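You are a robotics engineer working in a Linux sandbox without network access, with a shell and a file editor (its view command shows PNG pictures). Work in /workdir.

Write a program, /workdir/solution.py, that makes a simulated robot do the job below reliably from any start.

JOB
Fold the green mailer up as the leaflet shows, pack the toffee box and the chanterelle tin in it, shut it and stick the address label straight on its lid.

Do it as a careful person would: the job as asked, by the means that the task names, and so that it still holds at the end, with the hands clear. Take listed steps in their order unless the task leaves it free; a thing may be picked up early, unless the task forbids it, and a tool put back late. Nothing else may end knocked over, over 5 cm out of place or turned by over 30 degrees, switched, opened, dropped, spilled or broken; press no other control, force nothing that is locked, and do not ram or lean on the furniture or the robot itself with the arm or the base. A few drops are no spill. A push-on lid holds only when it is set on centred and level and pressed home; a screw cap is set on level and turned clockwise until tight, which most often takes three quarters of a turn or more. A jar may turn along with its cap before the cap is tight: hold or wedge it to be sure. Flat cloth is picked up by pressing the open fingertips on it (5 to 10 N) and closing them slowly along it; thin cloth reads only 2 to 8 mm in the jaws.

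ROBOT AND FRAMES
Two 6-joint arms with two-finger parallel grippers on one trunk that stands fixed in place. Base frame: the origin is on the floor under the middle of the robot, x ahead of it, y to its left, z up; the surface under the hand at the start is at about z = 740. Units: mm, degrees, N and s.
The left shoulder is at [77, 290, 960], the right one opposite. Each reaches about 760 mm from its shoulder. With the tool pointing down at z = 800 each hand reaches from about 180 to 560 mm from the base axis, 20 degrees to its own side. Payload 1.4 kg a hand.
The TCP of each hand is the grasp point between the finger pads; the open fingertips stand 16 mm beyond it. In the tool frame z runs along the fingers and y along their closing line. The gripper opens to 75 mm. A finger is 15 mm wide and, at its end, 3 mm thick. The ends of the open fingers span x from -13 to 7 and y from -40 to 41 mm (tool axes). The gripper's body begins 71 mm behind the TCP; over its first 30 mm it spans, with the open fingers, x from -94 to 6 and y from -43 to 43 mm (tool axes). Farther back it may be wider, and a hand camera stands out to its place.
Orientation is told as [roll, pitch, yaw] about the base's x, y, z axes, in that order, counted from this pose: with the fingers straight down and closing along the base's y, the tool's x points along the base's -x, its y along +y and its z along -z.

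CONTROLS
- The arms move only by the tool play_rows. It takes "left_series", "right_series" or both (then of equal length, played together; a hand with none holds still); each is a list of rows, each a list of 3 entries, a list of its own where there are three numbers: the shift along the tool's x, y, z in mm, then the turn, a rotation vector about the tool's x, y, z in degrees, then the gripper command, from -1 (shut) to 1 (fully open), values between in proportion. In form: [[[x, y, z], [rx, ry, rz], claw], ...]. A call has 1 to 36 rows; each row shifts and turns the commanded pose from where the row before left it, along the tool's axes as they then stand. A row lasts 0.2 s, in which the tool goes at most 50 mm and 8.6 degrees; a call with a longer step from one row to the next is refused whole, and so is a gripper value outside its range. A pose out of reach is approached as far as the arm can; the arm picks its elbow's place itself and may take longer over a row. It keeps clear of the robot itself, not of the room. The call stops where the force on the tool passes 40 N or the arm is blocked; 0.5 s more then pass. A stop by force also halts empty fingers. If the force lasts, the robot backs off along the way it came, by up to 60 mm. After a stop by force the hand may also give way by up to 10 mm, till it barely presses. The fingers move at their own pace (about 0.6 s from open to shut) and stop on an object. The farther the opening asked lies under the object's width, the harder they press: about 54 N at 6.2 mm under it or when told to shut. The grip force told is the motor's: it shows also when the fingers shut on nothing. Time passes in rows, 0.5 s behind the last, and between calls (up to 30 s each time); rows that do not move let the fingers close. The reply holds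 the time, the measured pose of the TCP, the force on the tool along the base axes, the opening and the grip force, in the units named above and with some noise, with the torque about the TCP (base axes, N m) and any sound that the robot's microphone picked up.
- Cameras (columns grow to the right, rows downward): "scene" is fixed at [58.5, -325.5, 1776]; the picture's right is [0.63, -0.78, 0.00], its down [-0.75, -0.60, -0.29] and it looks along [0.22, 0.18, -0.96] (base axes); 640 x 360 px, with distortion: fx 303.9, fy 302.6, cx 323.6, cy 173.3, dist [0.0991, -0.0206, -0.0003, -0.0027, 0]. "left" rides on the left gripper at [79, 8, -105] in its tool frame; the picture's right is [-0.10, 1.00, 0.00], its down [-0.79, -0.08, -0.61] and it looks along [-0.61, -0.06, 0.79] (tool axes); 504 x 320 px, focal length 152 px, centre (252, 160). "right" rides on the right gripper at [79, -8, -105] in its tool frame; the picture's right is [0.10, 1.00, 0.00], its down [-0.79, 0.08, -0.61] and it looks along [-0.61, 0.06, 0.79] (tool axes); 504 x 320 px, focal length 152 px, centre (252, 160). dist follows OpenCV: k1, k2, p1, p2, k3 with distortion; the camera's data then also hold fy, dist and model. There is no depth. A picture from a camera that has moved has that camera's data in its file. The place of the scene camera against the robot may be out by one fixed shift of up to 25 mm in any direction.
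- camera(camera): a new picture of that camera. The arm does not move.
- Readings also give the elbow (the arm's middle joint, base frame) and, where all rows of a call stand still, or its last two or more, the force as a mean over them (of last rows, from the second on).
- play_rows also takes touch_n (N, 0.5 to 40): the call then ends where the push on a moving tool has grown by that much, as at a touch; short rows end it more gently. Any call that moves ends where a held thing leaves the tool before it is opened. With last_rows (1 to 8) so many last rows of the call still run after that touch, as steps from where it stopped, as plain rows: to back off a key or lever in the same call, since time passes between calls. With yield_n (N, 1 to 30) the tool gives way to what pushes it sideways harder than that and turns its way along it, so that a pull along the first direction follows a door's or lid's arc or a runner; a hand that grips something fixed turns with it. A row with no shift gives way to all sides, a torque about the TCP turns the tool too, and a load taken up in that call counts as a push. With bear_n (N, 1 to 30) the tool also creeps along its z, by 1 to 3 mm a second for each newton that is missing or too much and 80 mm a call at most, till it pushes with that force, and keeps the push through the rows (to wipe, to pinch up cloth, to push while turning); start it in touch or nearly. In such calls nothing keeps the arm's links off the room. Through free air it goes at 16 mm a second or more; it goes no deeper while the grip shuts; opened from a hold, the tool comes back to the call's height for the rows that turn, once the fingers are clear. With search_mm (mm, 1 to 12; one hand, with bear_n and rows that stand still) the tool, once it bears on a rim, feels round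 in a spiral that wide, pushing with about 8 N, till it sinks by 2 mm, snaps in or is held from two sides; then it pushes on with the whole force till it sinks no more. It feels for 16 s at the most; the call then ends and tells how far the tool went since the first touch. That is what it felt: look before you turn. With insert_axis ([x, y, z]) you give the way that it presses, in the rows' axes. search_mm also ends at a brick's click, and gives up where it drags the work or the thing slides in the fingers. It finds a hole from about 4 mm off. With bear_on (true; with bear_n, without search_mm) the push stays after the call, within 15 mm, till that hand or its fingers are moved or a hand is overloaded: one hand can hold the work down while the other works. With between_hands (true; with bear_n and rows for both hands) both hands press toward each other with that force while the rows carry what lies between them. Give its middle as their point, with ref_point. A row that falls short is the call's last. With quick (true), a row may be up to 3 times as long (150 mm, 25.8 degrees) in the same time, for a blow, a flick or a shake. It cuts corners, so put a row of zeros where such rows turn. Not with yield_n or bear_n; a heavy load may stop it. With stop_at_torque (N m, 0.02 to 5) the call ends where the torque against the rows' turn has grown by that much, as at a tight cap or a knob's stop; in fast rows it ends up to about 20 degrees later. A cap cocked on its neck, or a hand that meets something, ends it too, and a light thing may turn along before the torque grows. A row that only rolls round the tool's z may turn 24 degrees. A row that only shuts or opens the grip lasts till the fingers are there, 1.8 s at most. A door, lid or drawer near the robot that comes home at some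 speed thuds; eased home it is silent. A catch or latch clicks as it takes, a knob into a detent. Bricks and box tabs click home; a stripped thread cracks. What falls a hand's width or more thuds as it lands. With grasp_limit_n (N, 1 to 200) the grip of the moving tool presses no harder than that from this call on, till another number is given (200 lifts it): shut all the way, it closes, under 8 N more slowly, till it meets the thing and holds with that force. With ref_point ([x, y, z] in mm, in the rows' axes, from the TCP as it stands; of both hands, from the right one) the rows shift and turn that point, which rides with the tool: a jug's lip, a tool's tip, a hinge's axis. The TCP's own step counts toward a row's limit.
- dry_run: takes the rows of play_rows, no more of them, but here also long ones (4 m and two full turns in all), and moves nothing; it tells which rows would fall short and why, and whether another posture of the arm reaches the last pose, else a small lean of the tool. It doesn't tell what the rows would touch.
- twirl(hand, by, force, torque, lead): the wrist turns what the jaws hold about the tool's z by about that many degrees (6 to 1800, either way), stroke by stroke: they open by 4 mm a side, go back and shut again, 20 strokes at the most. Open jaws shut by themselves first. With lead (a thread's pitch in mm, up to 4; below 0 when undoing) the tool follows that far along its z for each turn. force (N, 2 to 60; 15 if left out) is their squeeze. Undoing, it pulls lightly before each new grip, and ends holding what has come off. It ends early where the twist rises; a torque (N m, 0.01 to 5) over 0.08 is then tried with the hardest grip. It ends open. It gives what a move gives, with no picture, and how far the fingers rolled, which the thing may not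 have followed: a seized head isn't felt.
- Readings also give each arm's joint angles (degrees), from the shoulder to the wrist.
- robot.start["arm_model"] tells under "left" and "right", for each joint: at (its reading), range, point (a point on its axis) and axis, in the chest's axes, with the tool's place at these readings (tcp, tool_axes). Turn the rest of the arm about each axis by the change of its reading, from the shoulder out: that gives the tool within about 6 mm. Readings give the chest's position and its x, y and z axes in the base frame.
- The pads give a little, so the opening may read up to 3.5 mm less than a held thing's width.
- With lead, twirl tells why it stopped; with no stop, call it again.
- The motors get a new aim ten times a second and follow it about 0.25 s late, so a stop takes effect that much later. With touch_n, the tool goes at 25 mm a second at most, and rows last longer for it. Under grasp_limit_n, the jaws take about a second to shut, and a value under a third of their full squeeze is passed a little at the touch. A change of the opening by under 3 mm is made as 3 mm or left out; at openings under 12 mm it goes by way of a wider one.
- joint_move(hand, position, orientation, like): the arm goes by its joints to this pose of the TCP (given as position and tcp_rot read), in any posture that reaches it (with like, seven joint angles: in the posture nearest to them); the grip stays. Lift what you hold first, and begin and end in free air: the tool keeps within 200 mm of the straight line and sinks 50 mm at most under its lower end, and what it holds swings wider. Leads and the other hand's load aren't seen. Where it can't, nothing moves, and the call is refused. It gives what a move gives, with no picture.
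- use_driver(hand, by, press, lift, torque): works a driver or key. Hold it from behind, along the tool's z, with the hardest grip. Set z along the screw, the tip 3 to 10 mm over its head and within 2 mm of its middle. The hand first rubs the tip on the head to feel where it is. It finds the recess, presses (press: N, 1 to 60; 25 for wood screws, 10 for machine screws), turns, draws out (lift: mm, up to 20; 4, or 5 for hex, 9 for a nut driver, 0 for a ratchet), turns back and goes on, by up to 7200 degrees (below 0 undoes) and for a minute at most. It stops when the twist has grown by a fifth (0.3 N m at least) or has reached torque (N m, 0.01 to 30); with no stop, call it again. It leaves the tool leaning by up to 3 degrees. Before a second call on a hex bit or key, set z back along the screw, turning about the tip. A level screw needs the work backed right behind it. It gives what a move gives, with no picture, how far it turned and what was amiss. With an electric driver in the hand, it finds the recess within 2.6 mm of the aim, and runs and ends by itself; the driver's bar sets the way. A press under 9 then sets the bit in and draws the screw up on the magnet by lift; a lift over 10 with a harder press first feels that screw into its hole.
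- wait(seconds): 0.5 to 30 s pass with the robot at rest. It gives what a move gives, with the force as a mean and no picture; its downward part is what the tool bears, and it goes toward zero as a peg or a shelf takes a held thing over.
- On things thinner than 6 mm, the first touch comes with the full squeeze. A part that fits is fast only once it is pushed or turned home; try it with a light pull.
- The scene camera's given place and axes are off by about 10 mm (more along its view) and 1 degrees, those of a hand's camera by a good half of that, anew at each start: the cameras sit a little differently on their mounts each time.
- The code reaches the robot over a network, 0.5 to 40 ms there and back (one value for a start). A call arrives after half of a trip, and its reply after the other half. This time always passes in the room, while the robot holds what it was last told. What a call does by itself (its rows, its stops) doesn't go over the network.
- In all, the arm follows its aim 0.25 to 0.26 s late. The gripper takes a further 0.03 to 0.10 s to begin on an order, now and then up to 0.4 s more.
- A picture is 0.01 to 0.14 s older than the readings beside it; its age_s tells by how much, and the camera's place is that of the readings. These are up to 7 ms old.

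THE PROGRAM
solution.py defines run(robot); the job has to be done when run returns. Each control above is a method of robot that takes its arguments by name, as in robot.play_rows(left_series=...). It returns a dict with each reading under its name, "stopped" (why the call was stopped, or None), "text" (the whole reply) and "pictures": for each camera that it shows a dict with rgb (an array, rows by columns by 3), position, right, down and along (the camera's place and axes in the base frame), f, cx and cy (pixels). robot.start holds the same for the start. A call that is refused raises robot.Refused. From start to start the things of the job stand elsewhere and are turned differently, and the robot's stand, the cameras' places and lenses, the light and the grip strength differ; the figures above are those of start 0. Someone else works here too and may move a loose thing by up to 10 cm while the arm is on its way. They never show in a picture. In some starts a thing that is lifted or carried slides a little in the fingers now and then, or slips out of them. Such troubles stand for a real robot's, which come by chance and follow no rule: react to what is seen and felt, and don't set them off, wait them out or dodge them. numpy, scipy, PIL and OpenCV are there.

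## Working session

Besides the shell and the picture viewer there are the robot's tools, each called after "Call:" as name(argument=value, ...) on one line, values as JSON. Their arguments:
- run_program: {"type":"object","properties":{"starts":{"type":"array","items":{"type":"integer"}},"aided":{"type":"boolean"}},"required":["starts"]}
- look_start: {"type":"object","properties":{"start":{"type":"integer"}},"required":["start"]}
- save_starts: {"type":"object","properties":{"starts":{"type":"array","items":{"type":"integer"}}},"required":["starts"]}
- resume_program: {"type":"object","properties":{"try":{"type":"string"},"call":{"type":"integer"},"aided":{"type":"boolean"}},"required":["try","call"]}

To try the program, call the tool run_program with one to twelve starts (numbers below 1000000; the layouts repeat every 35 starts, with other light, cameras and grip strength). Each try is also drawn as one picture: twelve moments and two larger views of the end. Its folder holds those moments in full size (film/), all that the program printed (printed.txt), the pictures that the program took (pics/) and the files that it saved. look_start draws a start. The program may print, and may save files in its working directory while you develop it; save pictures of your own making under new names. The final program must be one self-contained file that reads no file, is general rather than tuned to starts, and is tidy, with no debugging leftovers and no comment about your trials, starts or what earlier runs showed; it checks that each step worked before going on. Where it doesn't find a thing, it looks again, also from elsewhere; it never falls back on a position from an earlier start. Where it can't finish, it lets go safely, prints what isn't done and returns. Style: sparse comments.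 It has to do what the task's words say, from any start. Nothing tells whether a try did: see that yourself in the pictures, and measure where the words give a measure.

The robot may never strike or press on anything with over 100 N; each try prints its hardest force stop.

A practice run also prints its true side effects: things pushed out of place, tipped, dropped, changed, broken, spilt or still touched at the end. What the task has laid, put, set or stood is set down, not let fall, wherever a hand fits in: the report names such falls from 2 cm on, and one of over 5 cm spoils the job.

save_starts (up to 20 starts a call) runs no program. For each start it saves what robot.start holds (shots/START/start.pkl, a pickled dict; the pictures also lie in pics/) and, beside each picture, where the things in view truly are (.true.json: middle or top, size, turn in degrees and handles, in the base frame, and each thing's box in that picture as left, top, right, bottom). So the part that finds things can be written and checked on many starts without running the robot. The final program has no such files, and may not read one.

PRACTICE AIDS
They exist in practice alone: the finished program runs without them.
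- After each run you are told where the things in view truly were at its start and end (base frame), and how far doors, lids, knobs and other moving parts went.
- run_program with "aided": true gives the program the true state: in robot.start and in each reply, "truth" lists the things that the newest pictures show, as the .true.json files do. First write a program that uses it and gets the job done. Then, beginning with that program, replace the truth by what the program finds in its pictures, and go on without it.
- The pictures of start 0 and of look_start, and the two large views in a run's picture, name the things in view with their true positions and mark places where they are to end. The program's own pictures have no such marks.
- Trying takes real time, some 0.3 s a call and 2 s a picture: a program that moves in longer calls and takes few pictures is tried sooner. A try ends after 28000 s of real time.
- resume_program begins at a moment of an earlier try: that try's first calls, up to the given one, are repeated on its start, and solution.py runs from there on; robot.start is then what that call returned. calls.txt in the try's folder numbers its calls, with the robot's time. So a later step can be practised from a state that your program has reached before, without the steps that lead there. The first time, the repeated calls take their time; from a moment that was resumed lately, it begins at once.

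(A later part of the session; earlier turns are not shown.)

Call:
run_program(starts=[140,141,161,127,128,130,131,133,134,135,137,138], aided=true)

```text
start 140: the program ran to its end; ended at 270 s after 145 calls; force stops 1, the hardest at 40 N; side effects: none; picture: runs/108_start140/film.png
truly, at the start (base frame, mm): green mailer middle [315.0, -50.0, 741.0], turned -88.0 degrees; toffee box middle [475.0, 174.0, 749.0], turned -153.0 degrees; green mailer inside top [319.0, -50.0, 743.0], turned -88.0 degrees; chanterelle tin middle [362.0, 327.0, 749.0], turned 1.0 degrees; address label middle [268.0, -418.0, 815.0], turned -113.0 degrees; green mailer right outer wall middle [319.0, -174.0, 741.0], turned to -0.0 degrees (shut 90.0, open 0.0); green mailer right wall top middle [320.0, -208.0, 741.0], turned to 0.0 degrees (shut 90.0, open 0.0); green mailer right front ear middle [233.0, -168.0, 741.0], turned to -0.0 degrees (shut 90.0, open 0.0); green mailer right inner wall middle [321.0, -241.0, 741.0], turned to 0.0 degrees (shut 90.0, open 0.0); green mailer left front ear middle [225.0, 62.0, 741.0], turned to -0.0 degrees (shut 90.0, open 0.0); green mailer left wall top middle [309.0, 108.0, 741.0], turned to 0.0 degrees (shut 90.0, open 0.0); green mailer left inner wall middle [308.0, 141.0, 741.0], turned to 0.0 degrees (shut 90.0, open 0.0); green mailer right back ear middle [404.0, -162.0, 741.0], turned to 0.0 degrees (shut 90.0, open 0.0); green mailer left outer wall middle [310.0, 74.0, 741.0], turned to -0.0 degrees (shut 90.0, open 0.0); green mailer front wall middle [228.0, -53.0, 741.0], turned to 0.0 degrees (shut 90.0, open 0.0); green mailer back wall middle [402.0, -47.0, 741.0], turned to -0.0 degrees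 (shut 90.0, open 0.0)
truly, at the end (base frame, mm): green mailer middle [371.0, -107.0, 741.0], turned 8.0 degrees; toffee box middle [484.0, 307.0, 749.0], turned -153.0 degrees; address label middle [268.0, -418.0, 815.0], turned -113.0 degrees; green mailer tuck flap middle [350.0, 51.0, 910.0], turned to 8.0 degrees (shut 90.0, open 0.0); green mailer lid middle [356.0, 7.0, 841.0], turned to -9.1 degrees (shut 90.0, open 0.0); green mailer left lid wing middle [252.0, -7.0, 842.0], turned to 0.2 degrees (shut 90.0, open 0.0); label feeder middle [292.0, -429.0, 777.0], turned -113.0 degrees; green mailer right lid wing middle [459.0, 22.0, 842.0], turned to 0.3 degrees (shut 90.0, open 0.0); green mailer back wall middle [362.0, -38.0, 769.0], turned to 63.8 degrees (shut 90.0, open 0.0); green mailer left back ear middle [248.0, -54.0, 768.0], turned to -0.4 degrees (shut 90.0, open 0.0); green mailer left front ear middle [266.0, -184.0, 770.0], turned to -0.7 degrees (shut 90.0, open 0.0); green mailer right back ear middle [476.0, -22.0, 768.0], turned to -0.6 degrees (shut 90.0, open 0.0); green mailer front wall middle [380.0, -168.0, 771.0], turned to 80.4 degrees (shut 90.0, open 0.0); green mailer left outer wall middle [248.0, -124.0, 742.0], turned to 0.0 degrees (shut 90.0, open 0.0); green mailer left wall top middle [215.0, -129.0, 742.0], turned to -0.0 degrees (shut 90.0, open 0.0); green mailer left inner wall middle [182.0, -133.0, 742.0], turned to -0.0 degrees (shut 90.0, open 0.0)
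truly, parts that move: green mailer right outer wall turns from 90 (shut) to 0 (open) degrees: -0 at the start, -0.1 to 0.1 on the way, 0 at the end; green mailer right wall top turns from 90 (shut) to 0 (open) degrees: 0 at the start, 0 to 0.7 on the way, 0.6 at the end; green mailer right front ear turns from 90 (shut) to 0 (open) degrees: -0 at the start, -11.8 to 0.2 on the way, -0.7 at the end; green mailer right inner wall turns from 90 (shut) to 0 (open) degrees: 0 at the start, 0 to 0 on the way, -0 at the end; green mailer left front ear turns from 90 (shut) to 0 (open) degrees: -0 at the start, -11.8 to 0.2 on the way, -0.7 at the end; green mailer left wall top turns from 90 (shut) to 0 (open) degrees: 0 at the start, 0 to 0 on the way, -0 at the end; green mailer left inner wall turns from 90 (shut) to 0 (open) degrees: 0 at the start, 0 to 0 on the way, -0 at the end; green mailer right back ear turns from 90 (shut) to 0 (open) degrees: 0 at the start, -1.6 to 0.4 on the way, -0.6 at the end
3 FAIL 145

start 141: the program ran to its end; ended at 1001 s after 503 calls; force stops 0; side effects: none; picture: runs/108_start141/film.png
truly, at the start (base frame, mm): green mailer middle [400.0, 17.0, 741.0], turned 14.0 degrees; toffee box middle [461.0, 317.0, 749.0], turned -91.0 degrees; green mailer inside top [399.0, 21.0, 743.0], turned 14.0 degrees; chanterelle tin middle [305.0, 362.0, 749.0], turned -100.0 degrees; address label middle [240.0, -363.0, 815.0], turned -107.0 degrees; green mailer left front ear middle [309.0, -93.0, 741.0], turned to -0.0 degrees (shut 90.0, open 0.0); green mailer left wall top middle [247.0, -20.0, 741.0], turned to 0.0 degrees (shut 90.0, open 0.0); green mailer left inner wall middle [215.0, -28.0,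 741.0], turned to 0.0 degrees (shut 90.0, open 0.0); green mailer left outer wall middle [280.0, -12.0, 741.0], turned to -0.0 degrees (shut 90.0, open 0.0); green mailer left lid wing middle [257.0, 160.0, 741.0], turned to 0.0 degrees (shut 90.0, open 0.0); green mailer lid middle [359.0, 185.0, 741.0], turned to -0.0 degrees (shut 90.0, open 0.0); green mailer tuck flap middle [339.0, 264.0, 741.0], turned to -0.0 degrees (shut 90.0, open 0.0); green mailer left back ear middle [268.0, 73.0, 741.0], turned to 0.0 degrees (shut 90.0, open 0.0); green mailer back wall middle [379.0, 102.0, 741.0], turned to -0.0 degrees (shut 90.0, open 0.0); green mailer front wall middle [421.0, -67.0, 741.0], turned to 0.0 degrees (shut 90.0, open 0.0); green mailer right lid wing middle [460.0, 211.0, 741.0], turned to 0.0 degrees (shut 90.0, open 0.0)
truly, at the end (base frame, mm): address label middle [394.0, -42.0, 802.0], turned -90.0 degrees; green mailer left wall top middle [393.0, 61.0, 803.0], turned to 89.9 degrees (shut 90.0, open 0.0); green mailer right wall top middle [390.0, -119.0, 802.0], turned to 90.6 degrees (shut 90.0, open 0.0); label feeder middle [304.0, -380.0, 777.0], turned -96.0 degrees; green mailer left outer wall middle [393.0, 65.0, 772.0], turned to 89.5 degrees (shut 90.0, open 0.0); green mailer right outer wall middle [390.0, -122.0, 772.0], turned to 89.5 degrees (shut 90.0, open 0.0); green mailer left inner wall middle [393.0, 57.0, 773.0], turned to 89.4 degrees (shut 90.0, open 0.0); green mailer right inner wall middle [390.0, -115.0, 772.0], turned to 88.8 degrees (shut 90.0, open 0.0); green mailer lid middle [392.0, -29.0, 800.0], turned to 91.5 degrees (shut 90.0, open 0.0); green mailer front wall middle [335.0, -28.0, 772.0], turned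 to 89.5 degrees (shut 90.0, open 0.0)
truly, parts that move: green mailer left front ear turns from 90 (shut) to 0 (open) degrees: -0 at the start, -13.3 to 135 on the way, 89.5 at the end; green mailer left wall top turns from 90 (shut) to 0 (open) degrees: 0 at the start, 0 to 92.9 on the way, 89.9 at the end; green mailer left inner wall turns from 90 (shut) to 0 (open) degrees: 0 at the start, 0 to 108.5 on the way, 89.4 at the end; green mailer left outer wall turns from 90 (shut) to 0 (open) degrees: -0 at the start, -0 to 90.4 on the way, 89.5 at the end; green mailer left lid wing turns from 90 (shut) to 0 (open) degrees: 0 at the start, 0 to 172 on the way, 103 at the end; green mailer lid turns from 90 (shut) to 0 (open) degrees: -0 at the start, -65.4 to 91.5 on the way, 91.5 at the end; green mailer tuck flap turns from 90 (shut) to 0 (open) degrees: -0 at the start, -0 to 116 on the way, 88.1 at the end; green mailer left back ear turns from 90 (shut) to 0 (open) degrees: 0 at the start, -76.3 to 144.2 on the way, 89.5 at the end
13 ok 497 label [  3. -13.  62.] 1.0 [799.0, 805.0] lid 91.5

start 161: the program ran to its end; ended at 1067 s after 523 calls; force stops 0; side effects: none; picture: runs/108_start161/film.png
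truly, at the start (base frame, mm): green mailer middle [396.0, 48.0, 741.0], turned 93.0 degrees; toffee box middle [487.0, 345.0, 749.0], turned 156.0 degrees; green mailer inside top [392.0, 48.0, 743.0], turned 93.0 degrees; chanterelle tin middle [318.0, 368.0, 749.0], turned 52.0 degrees; address label middle [234.0, -234.0, 815.0], turned -96.0 degrees; green mailer left lid wing middle [228.0, -66.0, 741.0], turned to 0.0 degrees (shut 90.0, open 0.0); green mailer left back ear middle [316.0, -71.0, 741.0], turned to 0.0 degrees (shut 90.0, open 0.0); green mailer right inner wall middle [385.0, 239.0, 741.0], turned to 0.0 degrees (shut 90.0, open 0.0); green mailer back wall middle [308.0, 43.0, 741.0], turned to -0.0 degrees (shut 90.0, open 0.0); green mailer lid middle [223.0, 39.0, 741.0], turned to -0.0 degrees (shut 90.0, open 0.0); label feeder middle [260.0, -237.0, 777.0], turned -96.0 degrees; green mailer right wall top middle [387.0, 206.0, 741.0], turned to 0.0 degrees (shut 90.0, open 0.0); green mailer left outer wall middle [402.0, -76.0, 741.0], turned to -0.0 degrees (shut 90.0, open 0.0); green mailer left wall top middle [404.0, -110.0, 741.0], turned to 0.0 degrees (shut 90.0, open 0.0); green mailer left inner wall middle [406.0, -143.0, 741.0], turned to 0.0 degrees (shut 90.0, open 0.0); green mailer right outer wall middle [389.0, 172.0, 741.0], turned to -0.0 degrees (shut 90.0, open 0.0)
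truly, at the end (base frame, mm): address label middle [407.0, -53.0, 803.0], turned -71.0 degrees; label feeder middle [300.0, -243.0, 777.0], turned -92.0 degrees; green mailer left wall top middle [380.0, 46.0, 803.0], turned to 88.3 degrees (shut 90.0, open 0.0); green mailer left outer wall middle [379.0, 49.0, 772.0], turned to 89.5 degrees (shut 90.0, open 0.0); green mailer right wall top middle [434.0, -126.0, 802.0], turned to 90.5 degrees (shut 90.0, open 0.0); green mailer left inner wall middle [381.0, 42.0, 773.0], turned to 91.0 degrees (shut 90.0, open 0.0); green mailer right outer wall middle [435.0, -129.0, 772.0], turned to 89.5 degrees (shut 90.0, open 0.0); green mailer right inner wall middle [433.0, -122.0, 772.0], turned to 88.8 degrees (shut 90.0, open 0.0); flower wreath middle [360.0, -473.0, 818.0], turned -90.0 degrees; green mailer front wall middle [353.0, -57.0, 772.0], turned to 89.5 degrees (shut 90.0, open 0.0); green mailer lid middle [408.0, -40.0, 800.0], turned to 91.5 degrees (shut 90.0, open 0.0); flower wreath middle [360.0, -587.0, 818.0], turned -90.0 degrees; leaflet middle [746.0, 136.0, 873.0], turned -82.0 degrees
truly, parts that move: green mailer left lid wing turns from 90 (shut) to 0 (open) degrees: 0 at the start, 0 to 172 on the way, 103 at the end; green mailer left back ear turns from 90 (shut) to 0 (open) degrees: 0 at the start, -78.9 to 131.5 on the way, 89.5 at the end; green mailer right inner wall turns from 90 (shut) to 0 (open) degrees: 0 at the start, -0.1 to 109.1 on the way, 88.8 at the end; green mailer back wall turns from 90 (shut) to 0 (open) degrees: -0 at the start, -0 to 161.8 on the way, 91 at the end; green mailer lid turns from 90 (shut) to 0 (open) degrees: -0 at the start, -73.3 to 91.5 on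 the way, 91.5 at the end; green mailer right wall top turns from 90 (shut) to 0 (open) degrees: 0 at the start, 0 to 91.2 on the way, 90.5 at the end; green mailer left outer wall turns from 90 (shut) to 0 (open) degrees: -0 at the start, -0 to 90.4 on the way, 89.5 at the end; green mailer left wall top turns from 90 (shut) to 0 (open) degrees: 0 at the start, -0.1 to 91.7 on the way, 88.3 at the end
13 ok 517 label [ -4. -12.  63.] 1.0 [801.0, 804.0] lid 91.5

start 127: the program ran to its end; ended at 805 s after 371 calls; force stops 0; side effects: none; picture: runs/108_start127/film.png
truly, at the start (base frame, mm): green mailer middle [460.0, -41.0, 742.0], turned -87.0 degrees; toffee box middle [387.0, 278.0, 749.0], turned 112.0 degrees; green mailer inside top [464.0, -41.0, 743.0], turned -87.0 degrees; chanterelle tin middle [277.0, 209.0, 749.0], turned 48.0 degrees; address label middle [337.0, -423.0, 815.0], turned -93.0 degrees; green mailer right front ear middle [381.0, -160.0, 742.0], turned to -0.0 degrees (shut 90.0, open 0.0); green mailer front wall middle [374.0, -46.0, 742.0], turned to 0.0 degrees (shut 90.0, open 0.0); green mailer right outer wall middle [467.0, -165.0, 742.0], turned to -0.0 degrees (shut 90.0, open 0.0); green mailer left front ear middle [368.0, 69.0, 742.0], turned to -0.0 degrees (shut 90.0, open 0.0); green mailer right wall top middle [468.0, -199.0, 742.0], turned to 0.0 degrees (shut 90.0, open 0.0); green mailer right inner wall middle [470.0, -232.0, 742.0], turned to 0.0 degrees (shut 90.0, open 0.0); green mailer left inner wall middle [450.0, 150.0, 742.0], turned to -0.0 degrees (shut 90.0, open 0.0); green mailer left wall top middle [452.0, 117.0, 742.0], turned to -0.0 degrees (shut 90.0,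 open 0.0); green mailer left outer wall middle [454.0, 83.0, 742.0], turned to 0.0 degrees (shut 90.0, open 0.0); label feeder middle [363.0, -424.0, 777.0], turned -93.0 degrees; green mailer right back ear middle [552.0, -151.0, 742.0], turned to -0.0 degrees (shut 90.0, open 0.0)
truly, at the end (base frame, mm): address label middle [405.0, -28.0, 803.0], turned -89.0 degrees; green mailer left wall top middle [404.0, 80.0, 802.0], turned to 90.5 degrees (shut 90.0, open 0.0); green mailer right wall top middle [411.0, -100.0, 802.0], turned to 91.2 degrees (shut 90.0, open 0.0); green mailer left outer wall middle [404.0, 83.0, 772.0], turned to 89.5 degrees (shut 90.0, open 0.0); green mailer left inner wall middle [404.0, 76.0, 772.0], turned to 88.8 degrees (shut 90.0, open 0.0); green mailer left lid wing middle [406.0, 67.0, 778.0], turned to 103.1 degrees (shut 90.0, open 0.0); green mailer right outer wall middle [411.0, -104.0, 772.0], turned to 89.5 degrees (shut 90.0, open 0.0); label feeder middle [363.0, -424.0, 777.0], turned -93.0 degrees; green mailer lid middle [408.0, -10.0, 800.0], turned to 91.5 degrees (shut 90.0, open 0.0); green mailer front wall middle [351.0, -12.0, 772.0], turned to 89.5 degrees (shut 90.0, open 0.0)
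truly, parts that move: green mailer right front ear turns from 90 (shut) to 0 (open) degrees: -0 at the start, -27.6 to 134.6 on the way, 89.5 at the end; green mailer front wall turns from 90 (shut) to 0 (open) degrees: 0 at the start, 0 to 146.3 on the way, 89.5 at the end; green mailer right outer wall turns from 90 (shut) to 0 (open) degrees: -0 at the start, -0 to 90.4 on the way, 89.5 at the end; green mailer left front ear turns from 90 (shut) to 0 (open) degrees: -0 at the start, -27.6 to 135.8 on the way, 89.5 at the end; green mailer right wall top turns from 90 (shut) to 0 (open) degrees: 0 at the start, 0 to 91.9 on the way, 91.2 at the end; green mailer right inner wall turns from 90 (shut) to 0 (open) degrees: 0 at the start, 0 to 110 on the way, 88.2 at the end; green mailer left inner wall turns from 90 (shut) to 0 (open) degrees: -0 at the start, -0 to 110.4 on the way, 88.8 at the end; green mailer left wall top turns from 90 (shut) to 0 (open) degrees: -0 at the start, -0 to 93.1 on the way, 90.5 at the end
13 ok 365 label [ -4. -18.  63.] -1.0 [801.0, 805.0] lid 91.5

start 128: the program ran to its end; ended at 772 s after 359 calls; force stops 0; side effects: none; picture: runs/108_start128/film.png
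truly, at the start (base frame, mm): green mailer middle [393.0, -118.0, 741.0], turned -104.0 degrees; toffee box middle [485.0, 296.0, 749.0], turned -80.0 degrees; green mailer inside top [397.0, -119.0, 743.0], turned -104.0 degrees; chanterelle tin middle [368.0, 184.0, 749.0], turned 90.0 degrees; address label middle [516.0, -381.0, 815.0], turned -119.0 degrees; green mailer right outer wall middle [364.0, -239.0, 741.0], turned to -0.0 degrees (shut 90.0, open 0.0); green mailer right front ear middle [283.0, -210.0, 741.0], turned to -0.0 degrees (shut 90.0, open 0.0); green mailer right wall top middle [356.0, -272.0, 741.0], turned to 0.0 degrees (shut 90.0, open 0.0); green mailer front wall middle [309.0, -98.0, 741.0], turned to 0.0 degrees (shut 90.0, open 0.0); green mailer right inner wall middle [349.0, -304.0, 741.0], turned to 0.0 degrees (shut 90.0, open 0.0); green mailer right back ear middle [450.0, -250.0, 741.0], turned to 0.0 degrees (shut 90.0, open 0.0); green mailer back wall middle [478.0, -138.0, 741.0], turned to -0.0 degrees (shut 90.0, open 0.0); green mailer left front ear middle [337.0, 14.0, 741.0], turned to -0.0 degrees (shut 90.0, open 0.0); green mailer left inner wall middle [438.0, 68.0, 741.0], turned to 0.0 degrees (shut 90.0, open 0.0); green mailer left wall top middle [430.0, 35.0, 741.0], turned to 0.0 degrees (shut 90.0, open 0.0); green mailer left outer wall middle [422.0, 2.0, 741.0], turned to -0.0 degrees (shut 90.0, open 0.0)
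truly, at the end (base frame, mm): address label middle [380.0, -88.0, 803.0], turned -87.0 degrees; green mailer left wall top middle [375.0, 13.0, 803.0], turned to 90.2 degrees (shut 90.0, open 0.0); green mailer right wall top middle [385.0, -167.0, 803.0], turned to 89.7 degrees (shut 90.0, open 0.0); green mailer left outer wall middle [375.0, 17.0, 772.0], turned to 89.5 degrees (shut 90.0, open 0.0); green mailer left inner wall middle [375.0, 9.0, 772.0], turned to 89.1 degrees (shut 90.0, open 0.0); green mailer right outer wall middle [386.0, -170.0, 772.0], turned to 89.5 degrees (shut 90.0, open 0.0); green mailer right inner wall middle [385.0, -163.0, 773.0], turned to 89.6 degrees (shut 90.0, open 0.0); green mailer lid middle [381.0, -77.0, 800.0], turned to 91.4 degrees (shut 90.0, open 0.0); green mailer front wall middle [324.0, -80.0, 772.0], turned to 89.4 degrees (shut 90.0, open 0.0); label feeder middle [538.0, -393.0, 777.0], turned -119.0 degrees
truly, parts that move: green mailer right outer wall turns from 90 (shut) to 0 (open) degrees: -0 at the start, -0 to 90.4 on the way, 89.5 at the end; green mailer right front ear turns from 90 (shut) to 0 (open) degrees: -0 at the start, -17.2 to 133.8 on the way, 89.5 at the end; green mailer right wall top turns from 90 (shut) to 0 (open) degrees: 0 at the start, 0 to 90.9 on the way, 89.7 at the end; green mailer front wall turns from 90 (shut) to 0 (open) degrees: 0 at the start, 0 to 142.6 on the way, 89.4 at the end; green mailer right inner wall turns from 90 (shut) to 0 (open) degrees: 0 at the start, 0 to 106.3 on the way, 89.6 at the end; green mailer right back ear turns from 90 (shut) to 0 (open) degrees: 0 at the start, -75.6 to 136.4 on the way, 89.5 at the end; green mailer back wall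 turns from 90 (shut) to 0 (open) degrees: -0 at the start, -0 to 160.3 on the way, 91 at the end; green mailer left front ear turns from 90 (shut) to 0 (open) degrees: -0 at the start, -17.2 to 137.1 on the way, 89.5 at the end
13 ok 353 label [ -1. -11.  63.] 0.0 [801.0, 805.0] lid 91.4

start 130: the program ran to its end; ended at 818 s after 377 calls; force stops 0; side effects: none; picture: runs/108_start130/film.png
truly, at the start (base frame, mm): green mailer middle [322.0, 131.0, 741.0], turned -158.0 degrees; toffee box middle [463.0, 336.0, 749.0], turned -64.0 degrees; green mailer inside top [324.0, 128.0, 743.0], turned -158.0 degrees; chanterelle tin middle [288.0, 382.0, 749.0], turned -25.0 degrees; address label middle [314.0, -314.0, 815.0], turned -106.0 degrees; green mailer right back ear middle [248.0, 9.0, 741.0], turned to 0.0 degrees (shut 90.0, open 0.0); green mailer right lid wing middle [290.0, -68.0, 741.0], turned to 0.0 degrees (shut 90.0, open 0.0); green mailer front wall middle [290.0, 212.0, 741.0], turned to 0.0 degrees (shut 90.0, open 0.0); green mailer back wall middle [355.0, 51.0, 741.0], turned to -0.0 degrees (shut 90.0, open 0.0); green mailer right outer wall middle [207.0, 85.0, 741.0], turned to -0.0 degrees (shut 90.0, open 0.0); green mailer left front ear middle [397.0, 254.0, 741.0], turned to -0.0 degrees (shut 90.0, open 0.0); green mailer right wall top middle [176.0, 72.0, 741.0], turned to -0.0 degrees (shut 90.0, open 0.0); green mailer lid middle [387.0, -28.0, 741.0], turned to -0.0 degrees (shut 90.0, open 0.0); green mailer right inner wall middle [145.0, 60.0, 741.0], turned to -0.0 degrees (shut 90.0, open 0.0); green mailer left outer wall middle [437.0, 178.0, 741.0], turned to -0.0 degrees (shut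 90.0, open 0.0); green mailer right front ear middle [184.0, 168.0, 741.0], turned to -0.0 degrees (shut 90.0, open 0.0)
truly, at the end (base frame, mm): address label middle [403.0, -38.0, 802.0], turned -89.0 degrees; label feeder middle [338.0, -321.0, 777.0], turned -106.0 degrees; green mailer left wall top middle [398.0, 66.0, 803.0], turned to 89.7 degrees (shut 90.0, open 0.0); green mailer right wall top middle [400.0, -114.0, 803.0], turned to 89.9 degrees (shut 90.0, open 0.0); green mailer left outer wall middle [398.0, 69.0, 772.0], turned to 89.5 degrees (shut 90.0, open 0.0); green mailer right outer wall middle [400.0, -118.0, 772.0], turned to 89.5 degrees (shut 90.0, open 0.0); green mailer left inner wall middle [398.0, 62.0, 773.0], turned to 89.6 degrees (shut 90.0, open 0.0); green mailer right inner wall middle [400.0, -110.0, 773.0], turned to 89.4 degrees (shut 90.0, open 0.0); green mailer lid middle [399.0, -24.0, 800.0], turned to 91.4 degrees (shut 90.0, open 0.0); green mailer front wall middle [342.0, -25.0, 772.0], turned to 89.3 degrees (shut 90.0, open 0.0)
truly, parts that move: green mailer right back ear turns from 90 (shut) to 0 (open) degrees: 0 at the start, -73.5 to 140.8 on the way, 89.5 at the end; green mailer right lid wing turns from 90 (shut) to 0 (open) degrees: 0 at the start, -1.1 to 172 on the way, 99.4 at the end; green mailer front wall turns from 90 (shut) to 0 (open) degrees: 0 at the start, 0 to 138.4 on the way, 89.3 at the end; green mailer back wall turns from 90 (shut) to 0 (open) degrees: -0 at the start, -0 to 159.5 on the way, 91 at the end; green mailer right outer wall turns from 90 (shut) to 0 (open) degrees: -0 at the start, -0.1 to 90.4 on the way, 89.5 at the end; green mailer left front ear turns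 from 90 (shut) to 0 (open) degrees: -0 at the start, -7.3 to 138 on the way, 89.5 at the end; green mailer right wall top turns from 90 (shut) to 0 (open) degrees: -0 at the start, -0.2 to 90.5 on the way, 89.9 at the end; green mailer lid turns from 90 (shut) to 0 (open) degrees: -0 at the start, -66.4 to 91.5 on the way, 91.4 at the end
13 ok 371 label [  4. -14.  62.] 0.0 [799.0, 805.0] lid 91.4

start 131: the program ran to its end; ended at 775 s after 370 calls; force stops 0; side effects: none; picture: runs/108_start131/film.png
truly, at the start (base frame, mm): green mailer middle [401.0, 37.0, 741.0], turned -155.0 degrees; toffee box middle [376.0, 330.0, 749.0], turned -50.0 degrees; green mailer inside top [402.0, 34.0, 743.0], turned -155.0 degrees; chanterelle tin middle [258.0, 207.0, 749.0], turned 10.0 degrees; address label middle [405.0, -388.0, 815.0], turned -52.0 degrees; green mailer right wall top middle [258.0, -30.0, 741.0], turned to 0.0 degrees (shut 90.0, open 0.0); green mailer right inner wall middle [228.0, -44.0, 741.0], turned to 0.0 degrees (shut 90.0, open 0.0); green mailer right outer wall middle [288.0, -15.0, 741.0], turned to -0.0 degrees (shut 90.0, open 0.0); green mailer right back ear middle [333.0, -89.0, 741.0], turned to 0.0 degrees (shut 90.0, open 0.0); green mailer front wall middle [364.0, 116.0, 741.0], turned to 0.0 degrees (shut 90.0, open 0.0); green mailer right front ear middle [260.0, 66.0, 741.0], turned to -0.0 degrees (shut 90.0, open 0.0); green mailer left front ear middle [469.0, 164.0, 741.0], turned to -0.0 degrees (shut 90.0, open 0.0); green mailer right lid wing middle [380.0, -164.0, 741.0], turned to 0.0 degrees (shut 90.0, open 0.0); green mailer back wall middle [438.0, -42.0, 741.0], turned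 to -0.0 degrees (shut 90.0, open 0.0); green mailer left outer wall middle [513.0, 90.0, 741.0], turned to -0.0 degrees (shut 90.0, open 0.0); green mailer lid middle [474.0, -119.0, 741.0], turned to -0.0 degrees (shut 90.0, open 0.0)
truly, at the end (base frame, mm): address label middle [396.0, -99.0, 803.0], turned -77.0 degrees; green mailer left wall top middle [367.0, 12.0, 803.0], turned to 89.0 degrees (shut 90.0, open 0.0); green mailer right wall top middle [412.0, -163.0, 802.0], turned to 90.6 degrees (shut 90.0, open 0.0); green mailer left outer wall middle [366.0, 15.0, 772.0], turned to 89.5 degrees (shut 90.0, open 0.0); label feeder middle [426.0, -372.0, 777.0], turned -52.0 degrees; green mailer left inner wall middle [368.0, 8.0, 773.0], turned to 90.4 degrees (shut 90.0, open 0.0); green mailer right outer wall middle [413.0, -166.0, 772.0], turned to 89.5 degrees (shut 90.0, open 0.0); green mailer right inner wall middle [411.0, -159.0, 772.0], turned to 88.8 degrees (shut 90.0, open 0.0); green mailer front wall middle [334.0, -90.0, 772.0], turned to 89.5 degrees (shut 90.0, open 0.0); green mailer lid middle [390.0, -75.0, 800.0], turned to 91.5 degrees (shut 90.0, open 0.0); flower wreath middle [360.0, -573.0, 818.0], turned -90.0 degrees
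truly, parts that move: green mailer right wall top turns from 90 (shut) to 0 (open) degrees: 0 at the start, 0 to 91.5 on the way, 90.6 at the end; green mailer right inner wall turns from 90 (shut) to 0 (open) degrees: 0 at the start, -0.1 to 110.5 on the way, 88.8 at the end; green mailer right outer wall turns from 90 (shut) to 0 (open) degrees: -0 at the start, -0 to 90.4 on the way, 89.5 at the end; green mailer right back ear turns from 90 (shut) to 0 (open) degrees: 0 at the start, -67.4 to 140.3 on the way, 89.5 at the end; green mailer front wall turns from 90 (shut) to 0 (open) degrees: 0 at the start, 0 to 142 on the way, 89.5 at the end; green mailer right front ear turns from 90 (shut) to 0 (open) degrees: -0 at the start, -14.8 to 135.1 on the way, 89.5 at the end; green mailer left front ear turns from 90 (shut) to 0 (open) degrees: -0 at the start, -14.8 to 138.8 on the way, 89.5 at the end; green mailer right lid wing turns from 90 (shut) to 0 (open) degrees: 0 at the start, -0.9 to 172 on the way, 98.6 at the end
13 ok 364 label [  1. -25.  63.] -2.0 [801.0, 805.0] lid 91.5

start 133: the program ran to its end; ended at 761 s after 358 calls; force stops 0; side effects: none; picture: runs/108_start133/film.png
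truly, at the start (base frame, mm): green mailer middle [390.0, -7.0, 741.0], turned -85.0 degrees; toffee box middle [438.0, 402.0, 749.0], turned 180.0 degrees; green mailer inside top [394.0, -7.0, 743.0], turned -85.0 degrees; chanterelle tin middle [559.0, 314.0, 749.0], turned 11.0 degrees; address label middle [548.0, -293.0, 815.0], turned -81.0 degrees; flower wreath middle [460.0, -523.0, 818.0], turned -90.0 degrees; flower wreath middle [460.0, -637.0, 818.0], turned -90.0 degrees; peg dancer middle [370.0, -660.0, 766.0], turned -97.0 degrees; green mailer right inner wall middle [406.0, -198.0, 741.0], turned to 0.0 degrees (shut 90.0, open 0.0); peg dancer middle [360.0, -730.0, 766.0], turned -96.0 degrees; green mailer right wall top middle [403.0, -164.0, 741.0], turned to 0.0 degrees (shut 90.0, open 0.0); green mailer right front ear middle [314.0, -129.0, 741.0], turned to -0.0 degrees (shut 90.0, open 0.0); label feeder middle [573.0, -289.0, 777.0], turned -81.0 degrees; peg dancer middle [430.0, -720.0, 766.0], turned -66.0 degrees; green mailer right outer wall middle [400.0, -131.0, 741.0], turned to -0.0 degrees (shut 90.0, open 0.0); peg dancer middle [370.0, -800.0, 766.0], turned -88.0 degrees
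truly, at the end (base frame, mm): address label middle [370.0, -53.0, 802.0], turned -86.0 degrees; green mailer left wall top middle [360.0, 53.0, 803.0], turned to 89.6 degrees (shut 90.0, open 0.0); green mailer right wall top middle [372.0, -127.0, 802.0], turned to 90.8 degrees (shut 90.0, open 0.0); green mailer left outer wall middle [359.0, 56.0, 772.0], turned to 89.5 degrees (shut 90.0, open 0.0); green mailer right outer wall middle [373.0, -131.0, 772.0], turned to 89.5 degrees (shut 90.0, open 0.0); green mailer left inner wall middle [360.0, 49.0, 773.0], turned to 89.8 degrees (shut 90.0, open 0.0); green mailer right inner wall middle [372.0, -123.0, 772.0], turned to 88.6 degrees (shut 90.0, open 0.0); green mailer lid middle [367.0, -37.0, 800.0], turned to 91.5 degrees (shut 90.0, open 0.0); green mailer front wall middle [309.0, -41.0, 772.0], turned to 89.5 degrees (shut 90.0, open 0.0); label feeder middle [573.0, -289.0, 777.0], turned -81.0 degrees
truly, parts that move: green mailer right inner wall turns from 90 (shut) to 0 (open) degrees: 0 at the start, 0 to 104.1 on the way, 88.6 at the end; green mailer right wall top turns from 90 (shut) to 0 (open) degrees: 0 at the start, -0.4 to 91.5 on the way, 90.8 at the end; green mailer right front ear turns from 90 (shut) to 0 (open) degrees: -0 at the start, -0.6 to 137.7 on the way, 89.5 at the end; green mailer right outer wall turns from 90 (shut) to 0 (open) degrees: -0 at the start, -0.1 to 90.4 on the way, 89.5 at the end; green mailer left front ear turns from 90 (shut) to 0 (open) degrees: -0 at the start, -14.6 to 137.3 on the way, 89.5 at the end; green mailer left wall top turns from 90 (shut) to 0 (open) degrees: 0 at the start, 0 to 94.2 on the way, 89.6 at the end; green mailer left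 outer wall turns from 90 (shut) to 0 (open) degrees: -0 at the start, -0 to 90.4 on the way, 89.5 at the end; green mailer left inner wall turns from 90 (shut) to 0 (open) degrees: 0 at the start, 0 to 103.6 on the way, 89.8 at the end
13 ok 352 label [  3. -16.  62.] 0.0 [799.0, 805.0] lid 91.5

start 134: the program ran to its end; ended at 824 s after 388 calls; force stops 0; side effects: none; picture: runs/108_start134/film.png
truly, at the start (base frame, mm): green mailer middle [415.0, 198.0, 741.0], turned -130.0 degrees; toffee box middle [543.0, 460.0, 749.0], turned -8.0 degrees; green mailer inside top [418.0, 195.0, 743.0], turned -130.0 degrees; chanterelle tin middle [374.0, 446.0, 749.0], turned -122.0 degrees; address label middle [376.0, -217.0, 815.0], turned -92.0 degrees; green mailer right inner wall middle [292.0, 52.0, 741.0], turned to 0.0 degrees (shut 90.0, open 0.0); green mailer right wall top middle [313.0, 77.0, 741.0], turned to 0.0 degrees (shut 90.0, open 0.0); green mailer right outer wall middle [335.0, 103.0, 741.0], turned to -0.0 degrees (shut 90.0, open 0.0); green mailer right back ear middle [406.0, 55.0, 741.0], turned to 0.0 degrees (shut 90.0, open 0.0); green mailer right front ear middle [275.0, 165.0, 741.0], turned to -0.0 degrees (shut 90.0, open 0.0); green mailer front wall middle [348.0, 254.0, 741.0], turned to 0.0 degrees (shut 90.0, open 0.0); green mailer left front ear middle [423.0, 341.0, 741.0], turned to -0.0 degrees (shut 90.0, open 0.0); green mailer right lid wing middle [480.0, 6.0, 741.0], turned to 0.0 degrees (shut 90.0, open 0.0); label feeder middle [402.0, -218.0, 777.0], turned -92.0 degrees; green mailer back wall middle [481.0, 142.0, 741.0], turned to -0.0 degrees (shut 90.0, open 0.0);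 green mailer left outer wall middle [495.0, 293.0, 741.0], turned to -0.0 degrees (shut 90.0, open 0.0)
truly, at the end (base frame, mm): address label middle [384.0, -40.0, 803.0], turned -86.0 degrees; label feeder middle [402.0, -218.0, 777.0], turned -92.0 degrees; green mailer left wall top middle [377.0, 64.0, 803.0], turned to 89.3 degrees (shut 90.0, open 0.0); green mailer right wall top middle [391.0, -116.0, 803.0], turned to 89.0 degrees (shut 90.0, open 0.0); green mailer left outer wall middle [377.0, 67.0, 772.0], turned to 89.5 degrees (shut 90.0, open 0.0); green mailer left inner wall middle [377.0, 60.0, 773.0], turned to 90.0 degrees (shut 90.0, open 0.0); green mailer right outer wall middle [391.0, -119.0, 772.0], turned to 89.5 degrees (shut 90.0, open 0.0); green mailer right inner wall middle [390.0, -112.0, 773.0], turned to 90.4 degrees (shut 90.0, open 0.0); flower wreath middle [410.0, -423.0, 818.0], turned -90.0 degrees; green mailer lid middle [384.0, -26.0, 800.0], turned to 91.4 degrees (shut 90.0, open 0.0); green mailer front wall middle [327.0, -30.0, 772.0], turned to 89.3 degrees (shut 90.0, open 0.0)
truly, parts that move: green mailer right inner wall turns from 90 (shut) to 0 (open) degrees: 0 at the start, 0 to 109.8 on the way, 90.4 at the end; green mailer right wall top turns from 90 (shut) to 0 (open) degrees: 0 at the start, -0.4 to 90.2 on the way, 89 at the end; green mailer right outer wall turns from 90 (shut) to 0 (open) degrees: -0 at the start, -0.1 to 90.4 on the way, 89.5 at the end; green mailer right back ear turns from 90 (shut) to 0 (open) degrees: 0 at the start, -74.4 to 142.2 on the way, 89.5 at the end; green mailer right front ear turns from 90 (shut) to 0 (open) degrees: -0 at the start, -8.4 to 136.1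 on the way, 89.5 at the end; green mailer front wall turns from 90 (shut) to 0 (open) degrees: 0 at the start, 0 to 138.9 on the way, 89.3 at the end; green mailer left front ear turns from 90 (shut) to 0 (open) degrees: -0 at the start, -8.4 to 136.8 on the way, 89.5 at the end; green mailer right lid wing turns from 90 (shut) to 0 (open) degrees: 0 at the start, -1.2 to 172 on the way, 99.3 at the end
13 ok 382 label [ -1. -14.  63.] 0.0 [801.0, 805.0] lid 91.4

start 135: the program ran to its end; ended at 790 s after 374 calls; force stops 0; side effects: chanterelle tin was let fall 3 cm into its place; picture: runs/108_start135/film.png
truly, at the start (base frame, mm): green mailer middle [368.0, -82.0, 741.0], turned -97.0 degrees; toffee box middle [546.0, 130.0, 749.0], turned 142.0 degrees; green mailer inside top [372.0, -83.0, 743.0], turned -97.0 degrees; chanterelle tin middle [299.0, 189.0, 749.0], turned 34.0 degrees; address label middle [309.0, -405.0, 815.0], turned -121.0 degrees; green mailer right outer wall middle [354.0, -206.0, 741.0], turned to -0.0 degrees (shut 90.0, open 0.0); green mailer right wall top middle [350.0, -239.0, 741.0], turned to 0.0 degrees (shut 90.0, open 0.0); green mailer right inner wall middle [346.0, -272.0, 741.0], turned to 0.0 degrees (shut 90.0, open 0.0); green mailer right front ear middle [270.0, -187.0, 741.0], turned to -0.0 degrees (shut 90.0, open 0.0); green mailer right back ear middle [440.0, -206.0, 741.0], turned to 0.0 degrees (shut 90.0, open 0.0); green mailer left front ear middle [296.0, 42.0, 741.0], turned to -0.0 degrees (shut 90.0, open 0.0); green mailer front wall middle [282.0, -72.0, 741.0], turned to 0.0 degrees (shut 90.0, open 0.0); label feeder middle [331.0, -418.0, 777.0], turned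 -121.0 degrees; green mailer back wall middle [454.0, -92.0, 741.0], turned to -0.0 degrees (shut 90.0, open 0.0); green mailer left outer wall middle [382.0, 41.0, 741.0], turned to -0.0 degrees (shut 90.0, open 0.0); green mailer left wall top middle [386.0, 74.0, 741.0], turned to 0.0 degrees (shut 90.0, open 0.0)
truly, at the end (base frame, mm): address label middle [386.0, -43.0, 803.0], turned -87.0 degrees; green mailer right wall top middle [393.0, -119.0, 802.0], turned to 91.4 degrees (shut 90.0, open 0.0); green mailer left wall top middle [385.0, 61.0, 803.0], turned to 89.2 degrees (shut 90.0, open 0.0); green mailer right outer wall middle [393.0, -122.0, 772.0], turned to 89.6 degrees (shut 90.0, open 0.0); green mailer left outer wall middle [385.0, 65.0, 772.0], turned to 89.5 degrees (shut 90.0, open 0.0); green mailer left lid wing middle [387.0, 54.0, 778.0], turned to 89.1 degrees (shut 90.0, open 0.0); green mailer right inner wall middle [393.0, -115.0, 772.0], turned to 87.9 degrees (shut 90.0, open 0.0); green mailer left inner wall middle [386.0, 58.0, 773.0], turned to 90.1 degrees (shut 90.0, open 0.0); label feeder middle [331.0, -418.0, 777.0], turned -121.0 degrees; green mailer lid middle [390.0, -29.0, 800.0], turned to 91.4 degrees (shut 90.0, open 0.0); green mailer front wall middle [332.0, -31.0, 772.0], turned to 89.4 degrees (shut 90.0, open 0.0)
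truly, parts that move: green mailer right outer wall turns from 90 (shut) to 0 (open) degrees: -0 at the start, -0.1 to 90.4 on the way, 89.6 at the end; green mailer right wall top turns from 90 (shut) to 0 (open) degrees: 0 at the start, 0 to 92.4 on the way, 91.4 at the end; green mailer right inner wall turns from 90 (shut) to 0 (open) degrees: 0 at the start, 0 to 107.4 on the way, 87.9 at the end; green mailer right front ear turns from 90 (shut) to 0 (open) degrees: -0 at the start, -0.8 to 135.9 on the way, 89.5 at the end; green mailer right back ear turns from 90 (shut) to 0 (open) degrees: 0 at the start, -73.3 to 141.7 on the way, 89.5 at the end; green mailer left front ear turns from 90 (shut) to 0 (open) degrees: -0 at the start, -12.7 to 137.1 on the way, 89.5 at the end; green mailer front wall turns from 90 (shut) to 0 (open) degrees: 0 at the start, 0 to 141 on the way, 89.4 at the end; green mailer back wall turns from 90 (shut) to 0 (open) degrees: -0 at the start, -0 to 159.4 on the way, 91 at the end
13 ok 368 label [ -3. -14.  63.] 1.0 [801.0, 804.0] lid 91.4

start 137: the program ran to its end; ended at 785 s after 368 calls; force stops 0; side effects: none; picture: runs/108_start137/film.png
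truly, at the start (base frame, mm): green mailer middle [478.0, 23.0, 741.0], turned 19.0 degrees; toffee box middle [619.0, 305.0, 749.0], turned 179.0 degrees; green mailer inside top [477.0, 27.0, 743.0], turned 19.0 degrees; chanterelle tin middle [460.0, 387.0, 749.0], turned 93.0 degrees; address label middle [372.0, -348.0, 815.0], turned -111.0 degrees; label feeder middle [396.0, -357.0, 777.0], turned -111.0 degrees; green mailer left lid wing middle [324.0, 154.0, 741.0], turned to 0.0 degrees (shut 90.0, open 0.0); green mailer left back ear middle [342.0, 68.0, 741.0], turned to 0.0 degrees (shut 90.0, open 0.0); flower wreath middle [460.0, -573.0, 818.0], turned -90.0 degrees; green mailer lid middle [423.0, 187.0, 741.0], turned to -0.0 degrees (shut 90.0, open 0.0); green mailer tuck flap middle [397.0, 264.0, 741.0], turned to -0.0 degrees (shut 90.0, open 0.0); green mailer back wall middle [450.0, 106.0, 741.0], turned to -0.0 degrees (shut 90.0, open 0.0); green mailer left outer wall middle [361.0, -16.0, 741.0], turned to -0.0 degrees (shut 90.0, open 0.0); green mailer left wall top middle [329.0, -27.0, 741.0], turned to 0.0 degrees (shut 90.0, open 0.0); green mailer left inner wall middle [297.0, -38.0, 741.0], turned to 0.0 degrees (shut 90.0, open 0.0); green mailer right lid wing middle [522.0, 221.0, 741.0], turned to 0.0 degrees (shut 90.0, open 0.0)
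truly, at the end (base frame, mm): address label middle [373.0, -51.0, 803.0], turned -91.0 degrees; green mailer left wall top middle [373.0, 54.0, 802.0], turned to 90.9 degrees (shut 90.0, open 0.0); green mailer right wall top middle [372.0, -127.0, 803.0], turned to 90.1 degrees (shut 90.0, open 0.0); green mailer left outer wall middle [373.0, 57.0, 772.0], turned to 89.5 degrees (shut 90.0, open 0.0); green mailer left inner wall middle [373.0, 50.0, 772.0], turned to 88.4 degrees (shut 90.0, open 0.0); green mailer left lid wing middle [373.0, 40.0, 778.0], turned to 103.1 degrees (shut 90.0, open 0.0); green mailer right outer wall middle [372.0, -130.0, 772.0], turned to 89.5 degrees (shut 90.0, open 0.0); green mailer right lid wing middle [373.0, -115.0, 778.0], turned to 99.5 degrees (shut 90.0, open 0.0); label feeder middle [396.0, -357.0, 777.0], turned -111.0 degrees; green mailer lid middle [373.0, -37.0, 800.0], turned to 91.4 degrees (shut 90.0, open 0.0); green mailer front wall middle [316.0, -36.0, 772.0], turned to 89.4 degrees (shut 90.0, open 0.0); flower wreath middle [460.0, -573.0, 818.0], turned -90.0 degrees
truly, parts that move: green mailer left lid wing turns from 90 (shut) to 0 (open) degrees: 0 at the start, 0 to 172 on the way, 103.1 at the end; green mailer left back ear turns from 90 (shut) to 0 (open) degrees: 0 at the start, -77.8 to 148.2 on the way, 89.5 at the end; green mailer lid turns from 90 (shut) to 0 (open) degrees: -0 at the start, -66.8 to 91.4 on the way, 91.4 at the end; green mailer tuck flap turns from 90 (shut) to 0 (open) degrees: -0 at the start, -0 to 120.6 on the way, 88.2 at the end; green mailer back wall turns from 90 (shut) to 0 (open) degrees: -0 at the start, -0 to 160.8 on the way, 91 at the end; green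 mailer left outer wall turns from 90 (shut) to 0 (open) degrees: -0 at the start, -0 to 90.4 on the way, 89.5 at the end; green mailer left wall top turns from 90 (shut) to 0 (open) degrees: 0 at the start, 0 to 93.8 on the way, 90.9 at the end; green mailer left inner wall turns from 90 (shut) to 0 (open) degrees: 0 at the start, 0 to 105.7 on the way, 88.4 at the end
13 ok 362 label [  1. -14.  63.] -1.0 [801.0, 805.0] lid 91.4

start 138: the program ran to its end; ended at 800 s after 374 calls; force stops 0; side effects: none; picture: runs/108_start138/film.png
truly, at the start (base frame, mm): green mailer middle [416.0, -94.0, 741.0], turned -79.0 degrees; toffee box middle [608.0, 235.0, 749.0], turned 98.0 degrees; green mailer inside top [420.0, -93.0, 743.0], turned -79.0 degrees; chanterelle tin middle [373.0, 217.0, 749.0], turned 54.0 degrees; address label middle [550.0, -446.0, 815.0], turned -69.0 degrees; green mailer right front ear middle [354.0, -223.0, 741.0], turned to -0.0 degrees (shut 90.0, open 0.0); green mailer front wall middle [331.0, -111.0, 741.0], turned to 0.0 degrees (shut 90.0, open 0.0); green mailer right outer wall middle [440.0, -215.0, 741.0], turned to -0.0 degrees (shut 90.0, open 0.0); green mailer right wall top middle [447.0, -249.0, 741.0], turned to 0.0 degrees (shut 90.0, open 0.0); green mailer left front ear middle [309.0, 2.0, 741.0], turned to -0.0 degrees (shut 90.0, open 0.0); green mailer right inner wall middle [453.0, -281.0, 741.0], turned to 0.0 degrees (shut 90.0, open 0.0); green mailer left outer wall middle [392.0, 28.0, 741.0], turned to -0.0 degrees (shut 90.0, open 0.0); green mailer right back ear middle [522.0, -190.0, 741.0], turned to 0.0 degrees (shut 90.0, open 0.0); green mailer back wall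 middle [501.0, -77.0, 741.0], turned to -0.0 degrees (shut 90.0, open 0.0); green mailer left wall top middle [385.0, 61.0, 741.0], turned to 0.0 degrees (shut 90.0, open 0.0); green mailer left inner wall middle [379.0, 94.0, 741.0], turned to 0.0 degrees (shut 90.0, open 0.0)
truly, at the end (base frame, mm): address label middle [386.0, -108.0, 802.0], turned -81.0 degrees; green mailer left wall top middle [365.0, -5.0, 803.0], turned to 86.4 degrees (shut 90.0, open 0.0); green mailer right wall top middle [397.0, -183.0, 802.0], turned to 91.4 degrees (shut 90.0, open 0.0); green mailer left outer wall middle [365.0, -2.0, 772.0], turned to 89.6 degrees (shut 90.0, open 0.0); green mailer left inner wall middle [366.0, -9.0, 773.0], turned to 92.9 degrees (shut 90.0, open 0.0); green mailer right outer wall middle [398.0, -186.0, 772.0], turned to 89.5 degrees (shut 90.0, open 0.0); green mailer right inner wall middle [396.0, -179.0, 772.0], turned to 87.9 degrees (shut 90.0, open 0.0); green mailer front wall middle [325.0, -104.0, 772.0], turned to 89.2 degrees (shut 90.0, open 0.0); green mailer lid middle [382.0, -94.0, 800.0], turned to 91.4 degrees (shut 90.0, open 0.0); label feeder middle [575.0, -437.0, 777.0], turned -69.0 degrees; flower wreath middle [460.0, -623.0, 818.0], turned -90.0 degrees
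truly, parts that move: green mailer right front ear turns from 90 (shut) to 0 (open) degrees: -0 at the start, -14.6 to 135.5 on the way, 89.5 at the end; green mailer front wall turns from 90 (shut) to 0 (open) degrees: 0 at the start, 0 to 141.9 on the way, 89.2 at the end; green mailer right outer wall turns from 90 (shut) to 0 (open) degrees: -0 at the start, -0.1 to 90.4 on the way, 89.5 at the end; green mailer right wall top turns from 90 (shut) to 0 (open) degrees: 0 at the start, 0 to 92 on the way, 91.4 at the end; green mailer left front ear turns from 90 (shut) to 0 (open) degrees: -0 at the start, -14.6 to 137.3 on the way, 89.5 at the end; green mailer right inner wall turns from 90 (shut) to 0 (open) degrees: 0 at the start, 0 to 106.2 on the way, 87.9 at the end; green mailer left outer wall turns from 90 (shut) to 0 (open) degrees: -0 at the start, -0 to 90.4 on the way, 89.6 at the end; green mailer right back ear turns from 90 (shut) to 0 (open) degrees: 0 at the start, -75.3 to 137.7 on the way, 89.5 at the end
13 ok 368 label [  2. -15.  62.] -1.0 [799.0, 805.0] lid 91.4
```

```bash
cd /workdir; grep -H '^!!\|  > ' runs/108_*/log.txt | grep -v "heard" | cut -c10-220; echo; sed -n '/== 3/,$p' runs/108_start140/log.txt | cut -c1-200
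```

```text
start127/log.txt:  > 312 ['stopped in row 2 (right hand): the held thing left the tool; the commanded pose is now the measured one']
start127/log.txt:  > 314 ['stopped in row 2 (right hand): the held thing left the tool; the commanded pose is now the measured one']
start127/log.txt:  > 316 ['stopped in row 2 (right hand): the held thing left the tool; the commanded pose is now the measured one']
start128/log.txt:  > 313 ['stopped in row 2 (right hand): the held thing left the tool; the commanded pose is now the measured one']
start128/log.txt:  > 316 ['stopped in row 2 (right hand): the held thing left the tool; the commanded pose is now the measured one']
start130/log.txt:  > 334 ['stopped in row 2 (right hand): the held thing left the tool; the commanded pose is now the measured one']
start131/log.txt:  > 317 ['stopped in row 2 (right hand): the held thing left the tool; the commanded pose is now the measured one']
start131/log.txt:  > 319 ['stopped in row 2 (right hand): the held thing left the tool; the commanded pose is now the measured one']
start133/log.txt:  > 310 ['stopped in row 1 (right hand): the held thing left the tool; the commanded pose is now the measured one']
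start133/log.txt:  > 313 ['stopped in row 3 (right hand): the held thing left the tool; the commanded pose is now the measured one']
start134/log.txt:  > 342 ['stopped in row 2 (right hand): the held thing left the tool; the commanded pose is now the measured one']
start134/log.txt:  > 343 ['stopped in row 1 (right hand): the held thing left the tool; the commanded pose is now the measured one']
start134/log.txt:  > 345 ['stopped in row 1 (right hand): the held thing left the tool; the commanded pose is now the measured one']
start135/log.txt:  > 232 ['stopped in row 16 (left hand): the held thing left the tool; the commanded pose is now the measured one']
start135/log.txt:!! [233] Setback: the chanterelle tin slipped out.
start135/log.txt:  > 321 ['stopped in row 2 (right hand): the held thing left the tool; the commanded pose is now the measured one']
start135/log.txt:  > 323 ['stopped in row 2 (right hand): the held thing left the tool; the commanded pose is now the measured one']
start138/log.txt:  > 321 ['stopped in row 2 (right hand): the held thing left the tool; the commanded pose is now the measured one']
start138/log.txt:  > 323 ['stopped in row 2 (right hand): the held thing left the tool; the commanded pose is now the measured one']
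start140/log.txt:  > 127 ['stopped in row 2 (right hand): the force on the tool passed its limit at 40 N (the readings are from after the stop); the commanded pose is now the measured one']
start140/log.txt:!! [127] Setback: the left hand was stopped.
start140/log.txt:!! [136] Setback: the left hand did not get to its place.
start140/log.txt:!! [145] Setback: the left hand did not get to its place.
start141/log.txt:  > 304 ['stopped in row 2 (right hand): the held thing left the tool; the commanded pose is now the measured one']
start141/log.txt:  > 307 ['stopped in row 2 (right hand): the held thing left the tool; the commanded pose is now the measured one']
start141/log.txt:  > 309 ['stopped in row 2 (right hand): the held thing left the tool; the commanded pose is now the measured one']
start141/log.txt:!! [458] Setback: the label stayed on its feeder.
start161/log.txt:!! [151] Setback: the back wall did not stay upright.
start161/log.txt:  > 241 ['stopped in row 1 (left hand): the held thing left the tool; the commanded pose is now the measured one']
start161/log.txt:  > 378 ['stopped in row 1 (right hand): the held thing left the tool; the commanded pose is now the measured one']

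== 3 raise the back wall
 [100] look True [363. -54. 101.] d [ 0. -5. -0.] err [-5. -3. -1.] [(242, 0.93)] fr86/83
 [101] l  off [-1.5 -1.5 -0.7] F [ 0.  0. -8.] felt [ 5. -6.  8.] gap 2.2
 [102] l  off [ 0.6 -6.6 -1.1] F [ 0.  0. -8.] felt [-1.  3.  8.] gap 2.2
 [107] look True [364. -52.  97.] d [ 2. -2.  2.] err [-5.  2. -0.] [(169, 0.84)] fr90/83
 [108] r  off [-2.  -6.3 -5.8] F [ -0.   2. -22.] felt [ 1.  0. 18.] gap 0.0
 [110] look True [361. -53.  96.] d [-3. -1. -1.] err [-8.  1. -1.] [(92, 0.78), (92, 0.78)] fr90/83
 [111] l  off [ 6.1 -3.7 -4.3] F [  0.   0. -12.] felt [-1.  1.  8.] gap 0.0
 [112] l  off [ 5.  -2.8 -3.1] F [  1. -12.   0.] felt [-2. 11.  1.] gap 0.0
 [118] look True [361. -52.  96.] d [1. 1. 0.] err [-8.  3. -1.] [(162, 0.7), (160, 0.7)] fr83/83 tu11/10
 [119] r  off [ 1.1 -6.  -4.6] F [ -0.   2. -22.] felt [-1. -2. 18.] gap 0.0
 [121] look True [362. -54.  96.] d [ 1. -1.  0.] err [-7.  1. -1.] [(116, 0.82)] fr83/81 tu12/10
 [122] l  off [-1.1 -4.3  7.6] F [ 1. -6. -1.] felt [-3.  3.  5.] gap 0.0
 [123] l  off [-1.  -5.1  6.9] F [ 1. -6. -3.] felt [-2.  4.  6.] gap 0.0
 [124] l  off [-1.1  4.3 -5.2] F [ 1. -7. -5.] felt [-3.  9.  4.] gap 0.0
 [125] l  off [ -3.3  10.1 -12. ] F [ 1. -8. -8.] felt [-2. 11.  6.] gap 0.0
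 [126] l  off [ -5.5  15.6 -17.3] F [  1.  -7. -11.] felt [-4. 13.  9.] gap 0.0
  > 127 ['stopped in row 2 (right hand): the force on the tool passed its limit at 40 N (the readings are from after the stop); the commanded pose is now the measured one']
 [127] l FAILED off [ -9.6  19.8 -15. ] F [  1.  -7. -13.] felt [2. 3. 4.] gap 0.0
!! [127] Setback: the left hand was stopped.
 [135] look True [ 365. -111.   97.] d [  3. -57.   1.] err [-6. -4. -1.] [(63, 0.23), (71, 0.28), (122, 0.81), (132, 0.87)] fr83/80 ba85/64 li-37/-9 tu6/8 lfe-2/-1 rfe0/-1 lbe-17/-0 rbe-15/-1
!! [136] Setback: the left hand did not get to its place.
 [144] look True [ 365. -110.   97.] d [ 0.  1. -0.] err [-6. -3. -1.] [(153, 0.8)] fr84/80 ba84/64 li-36/-9 tu5/8 lfe-3/-1 rfe0/-1 lbe-16/-0 rbe-12/-1
!! [145] Setback: the left hand did not get to its place.
## 3 FAIL @145 165s [ 371. -107.   98.] fr80 ba64 li-9 tu8  
```

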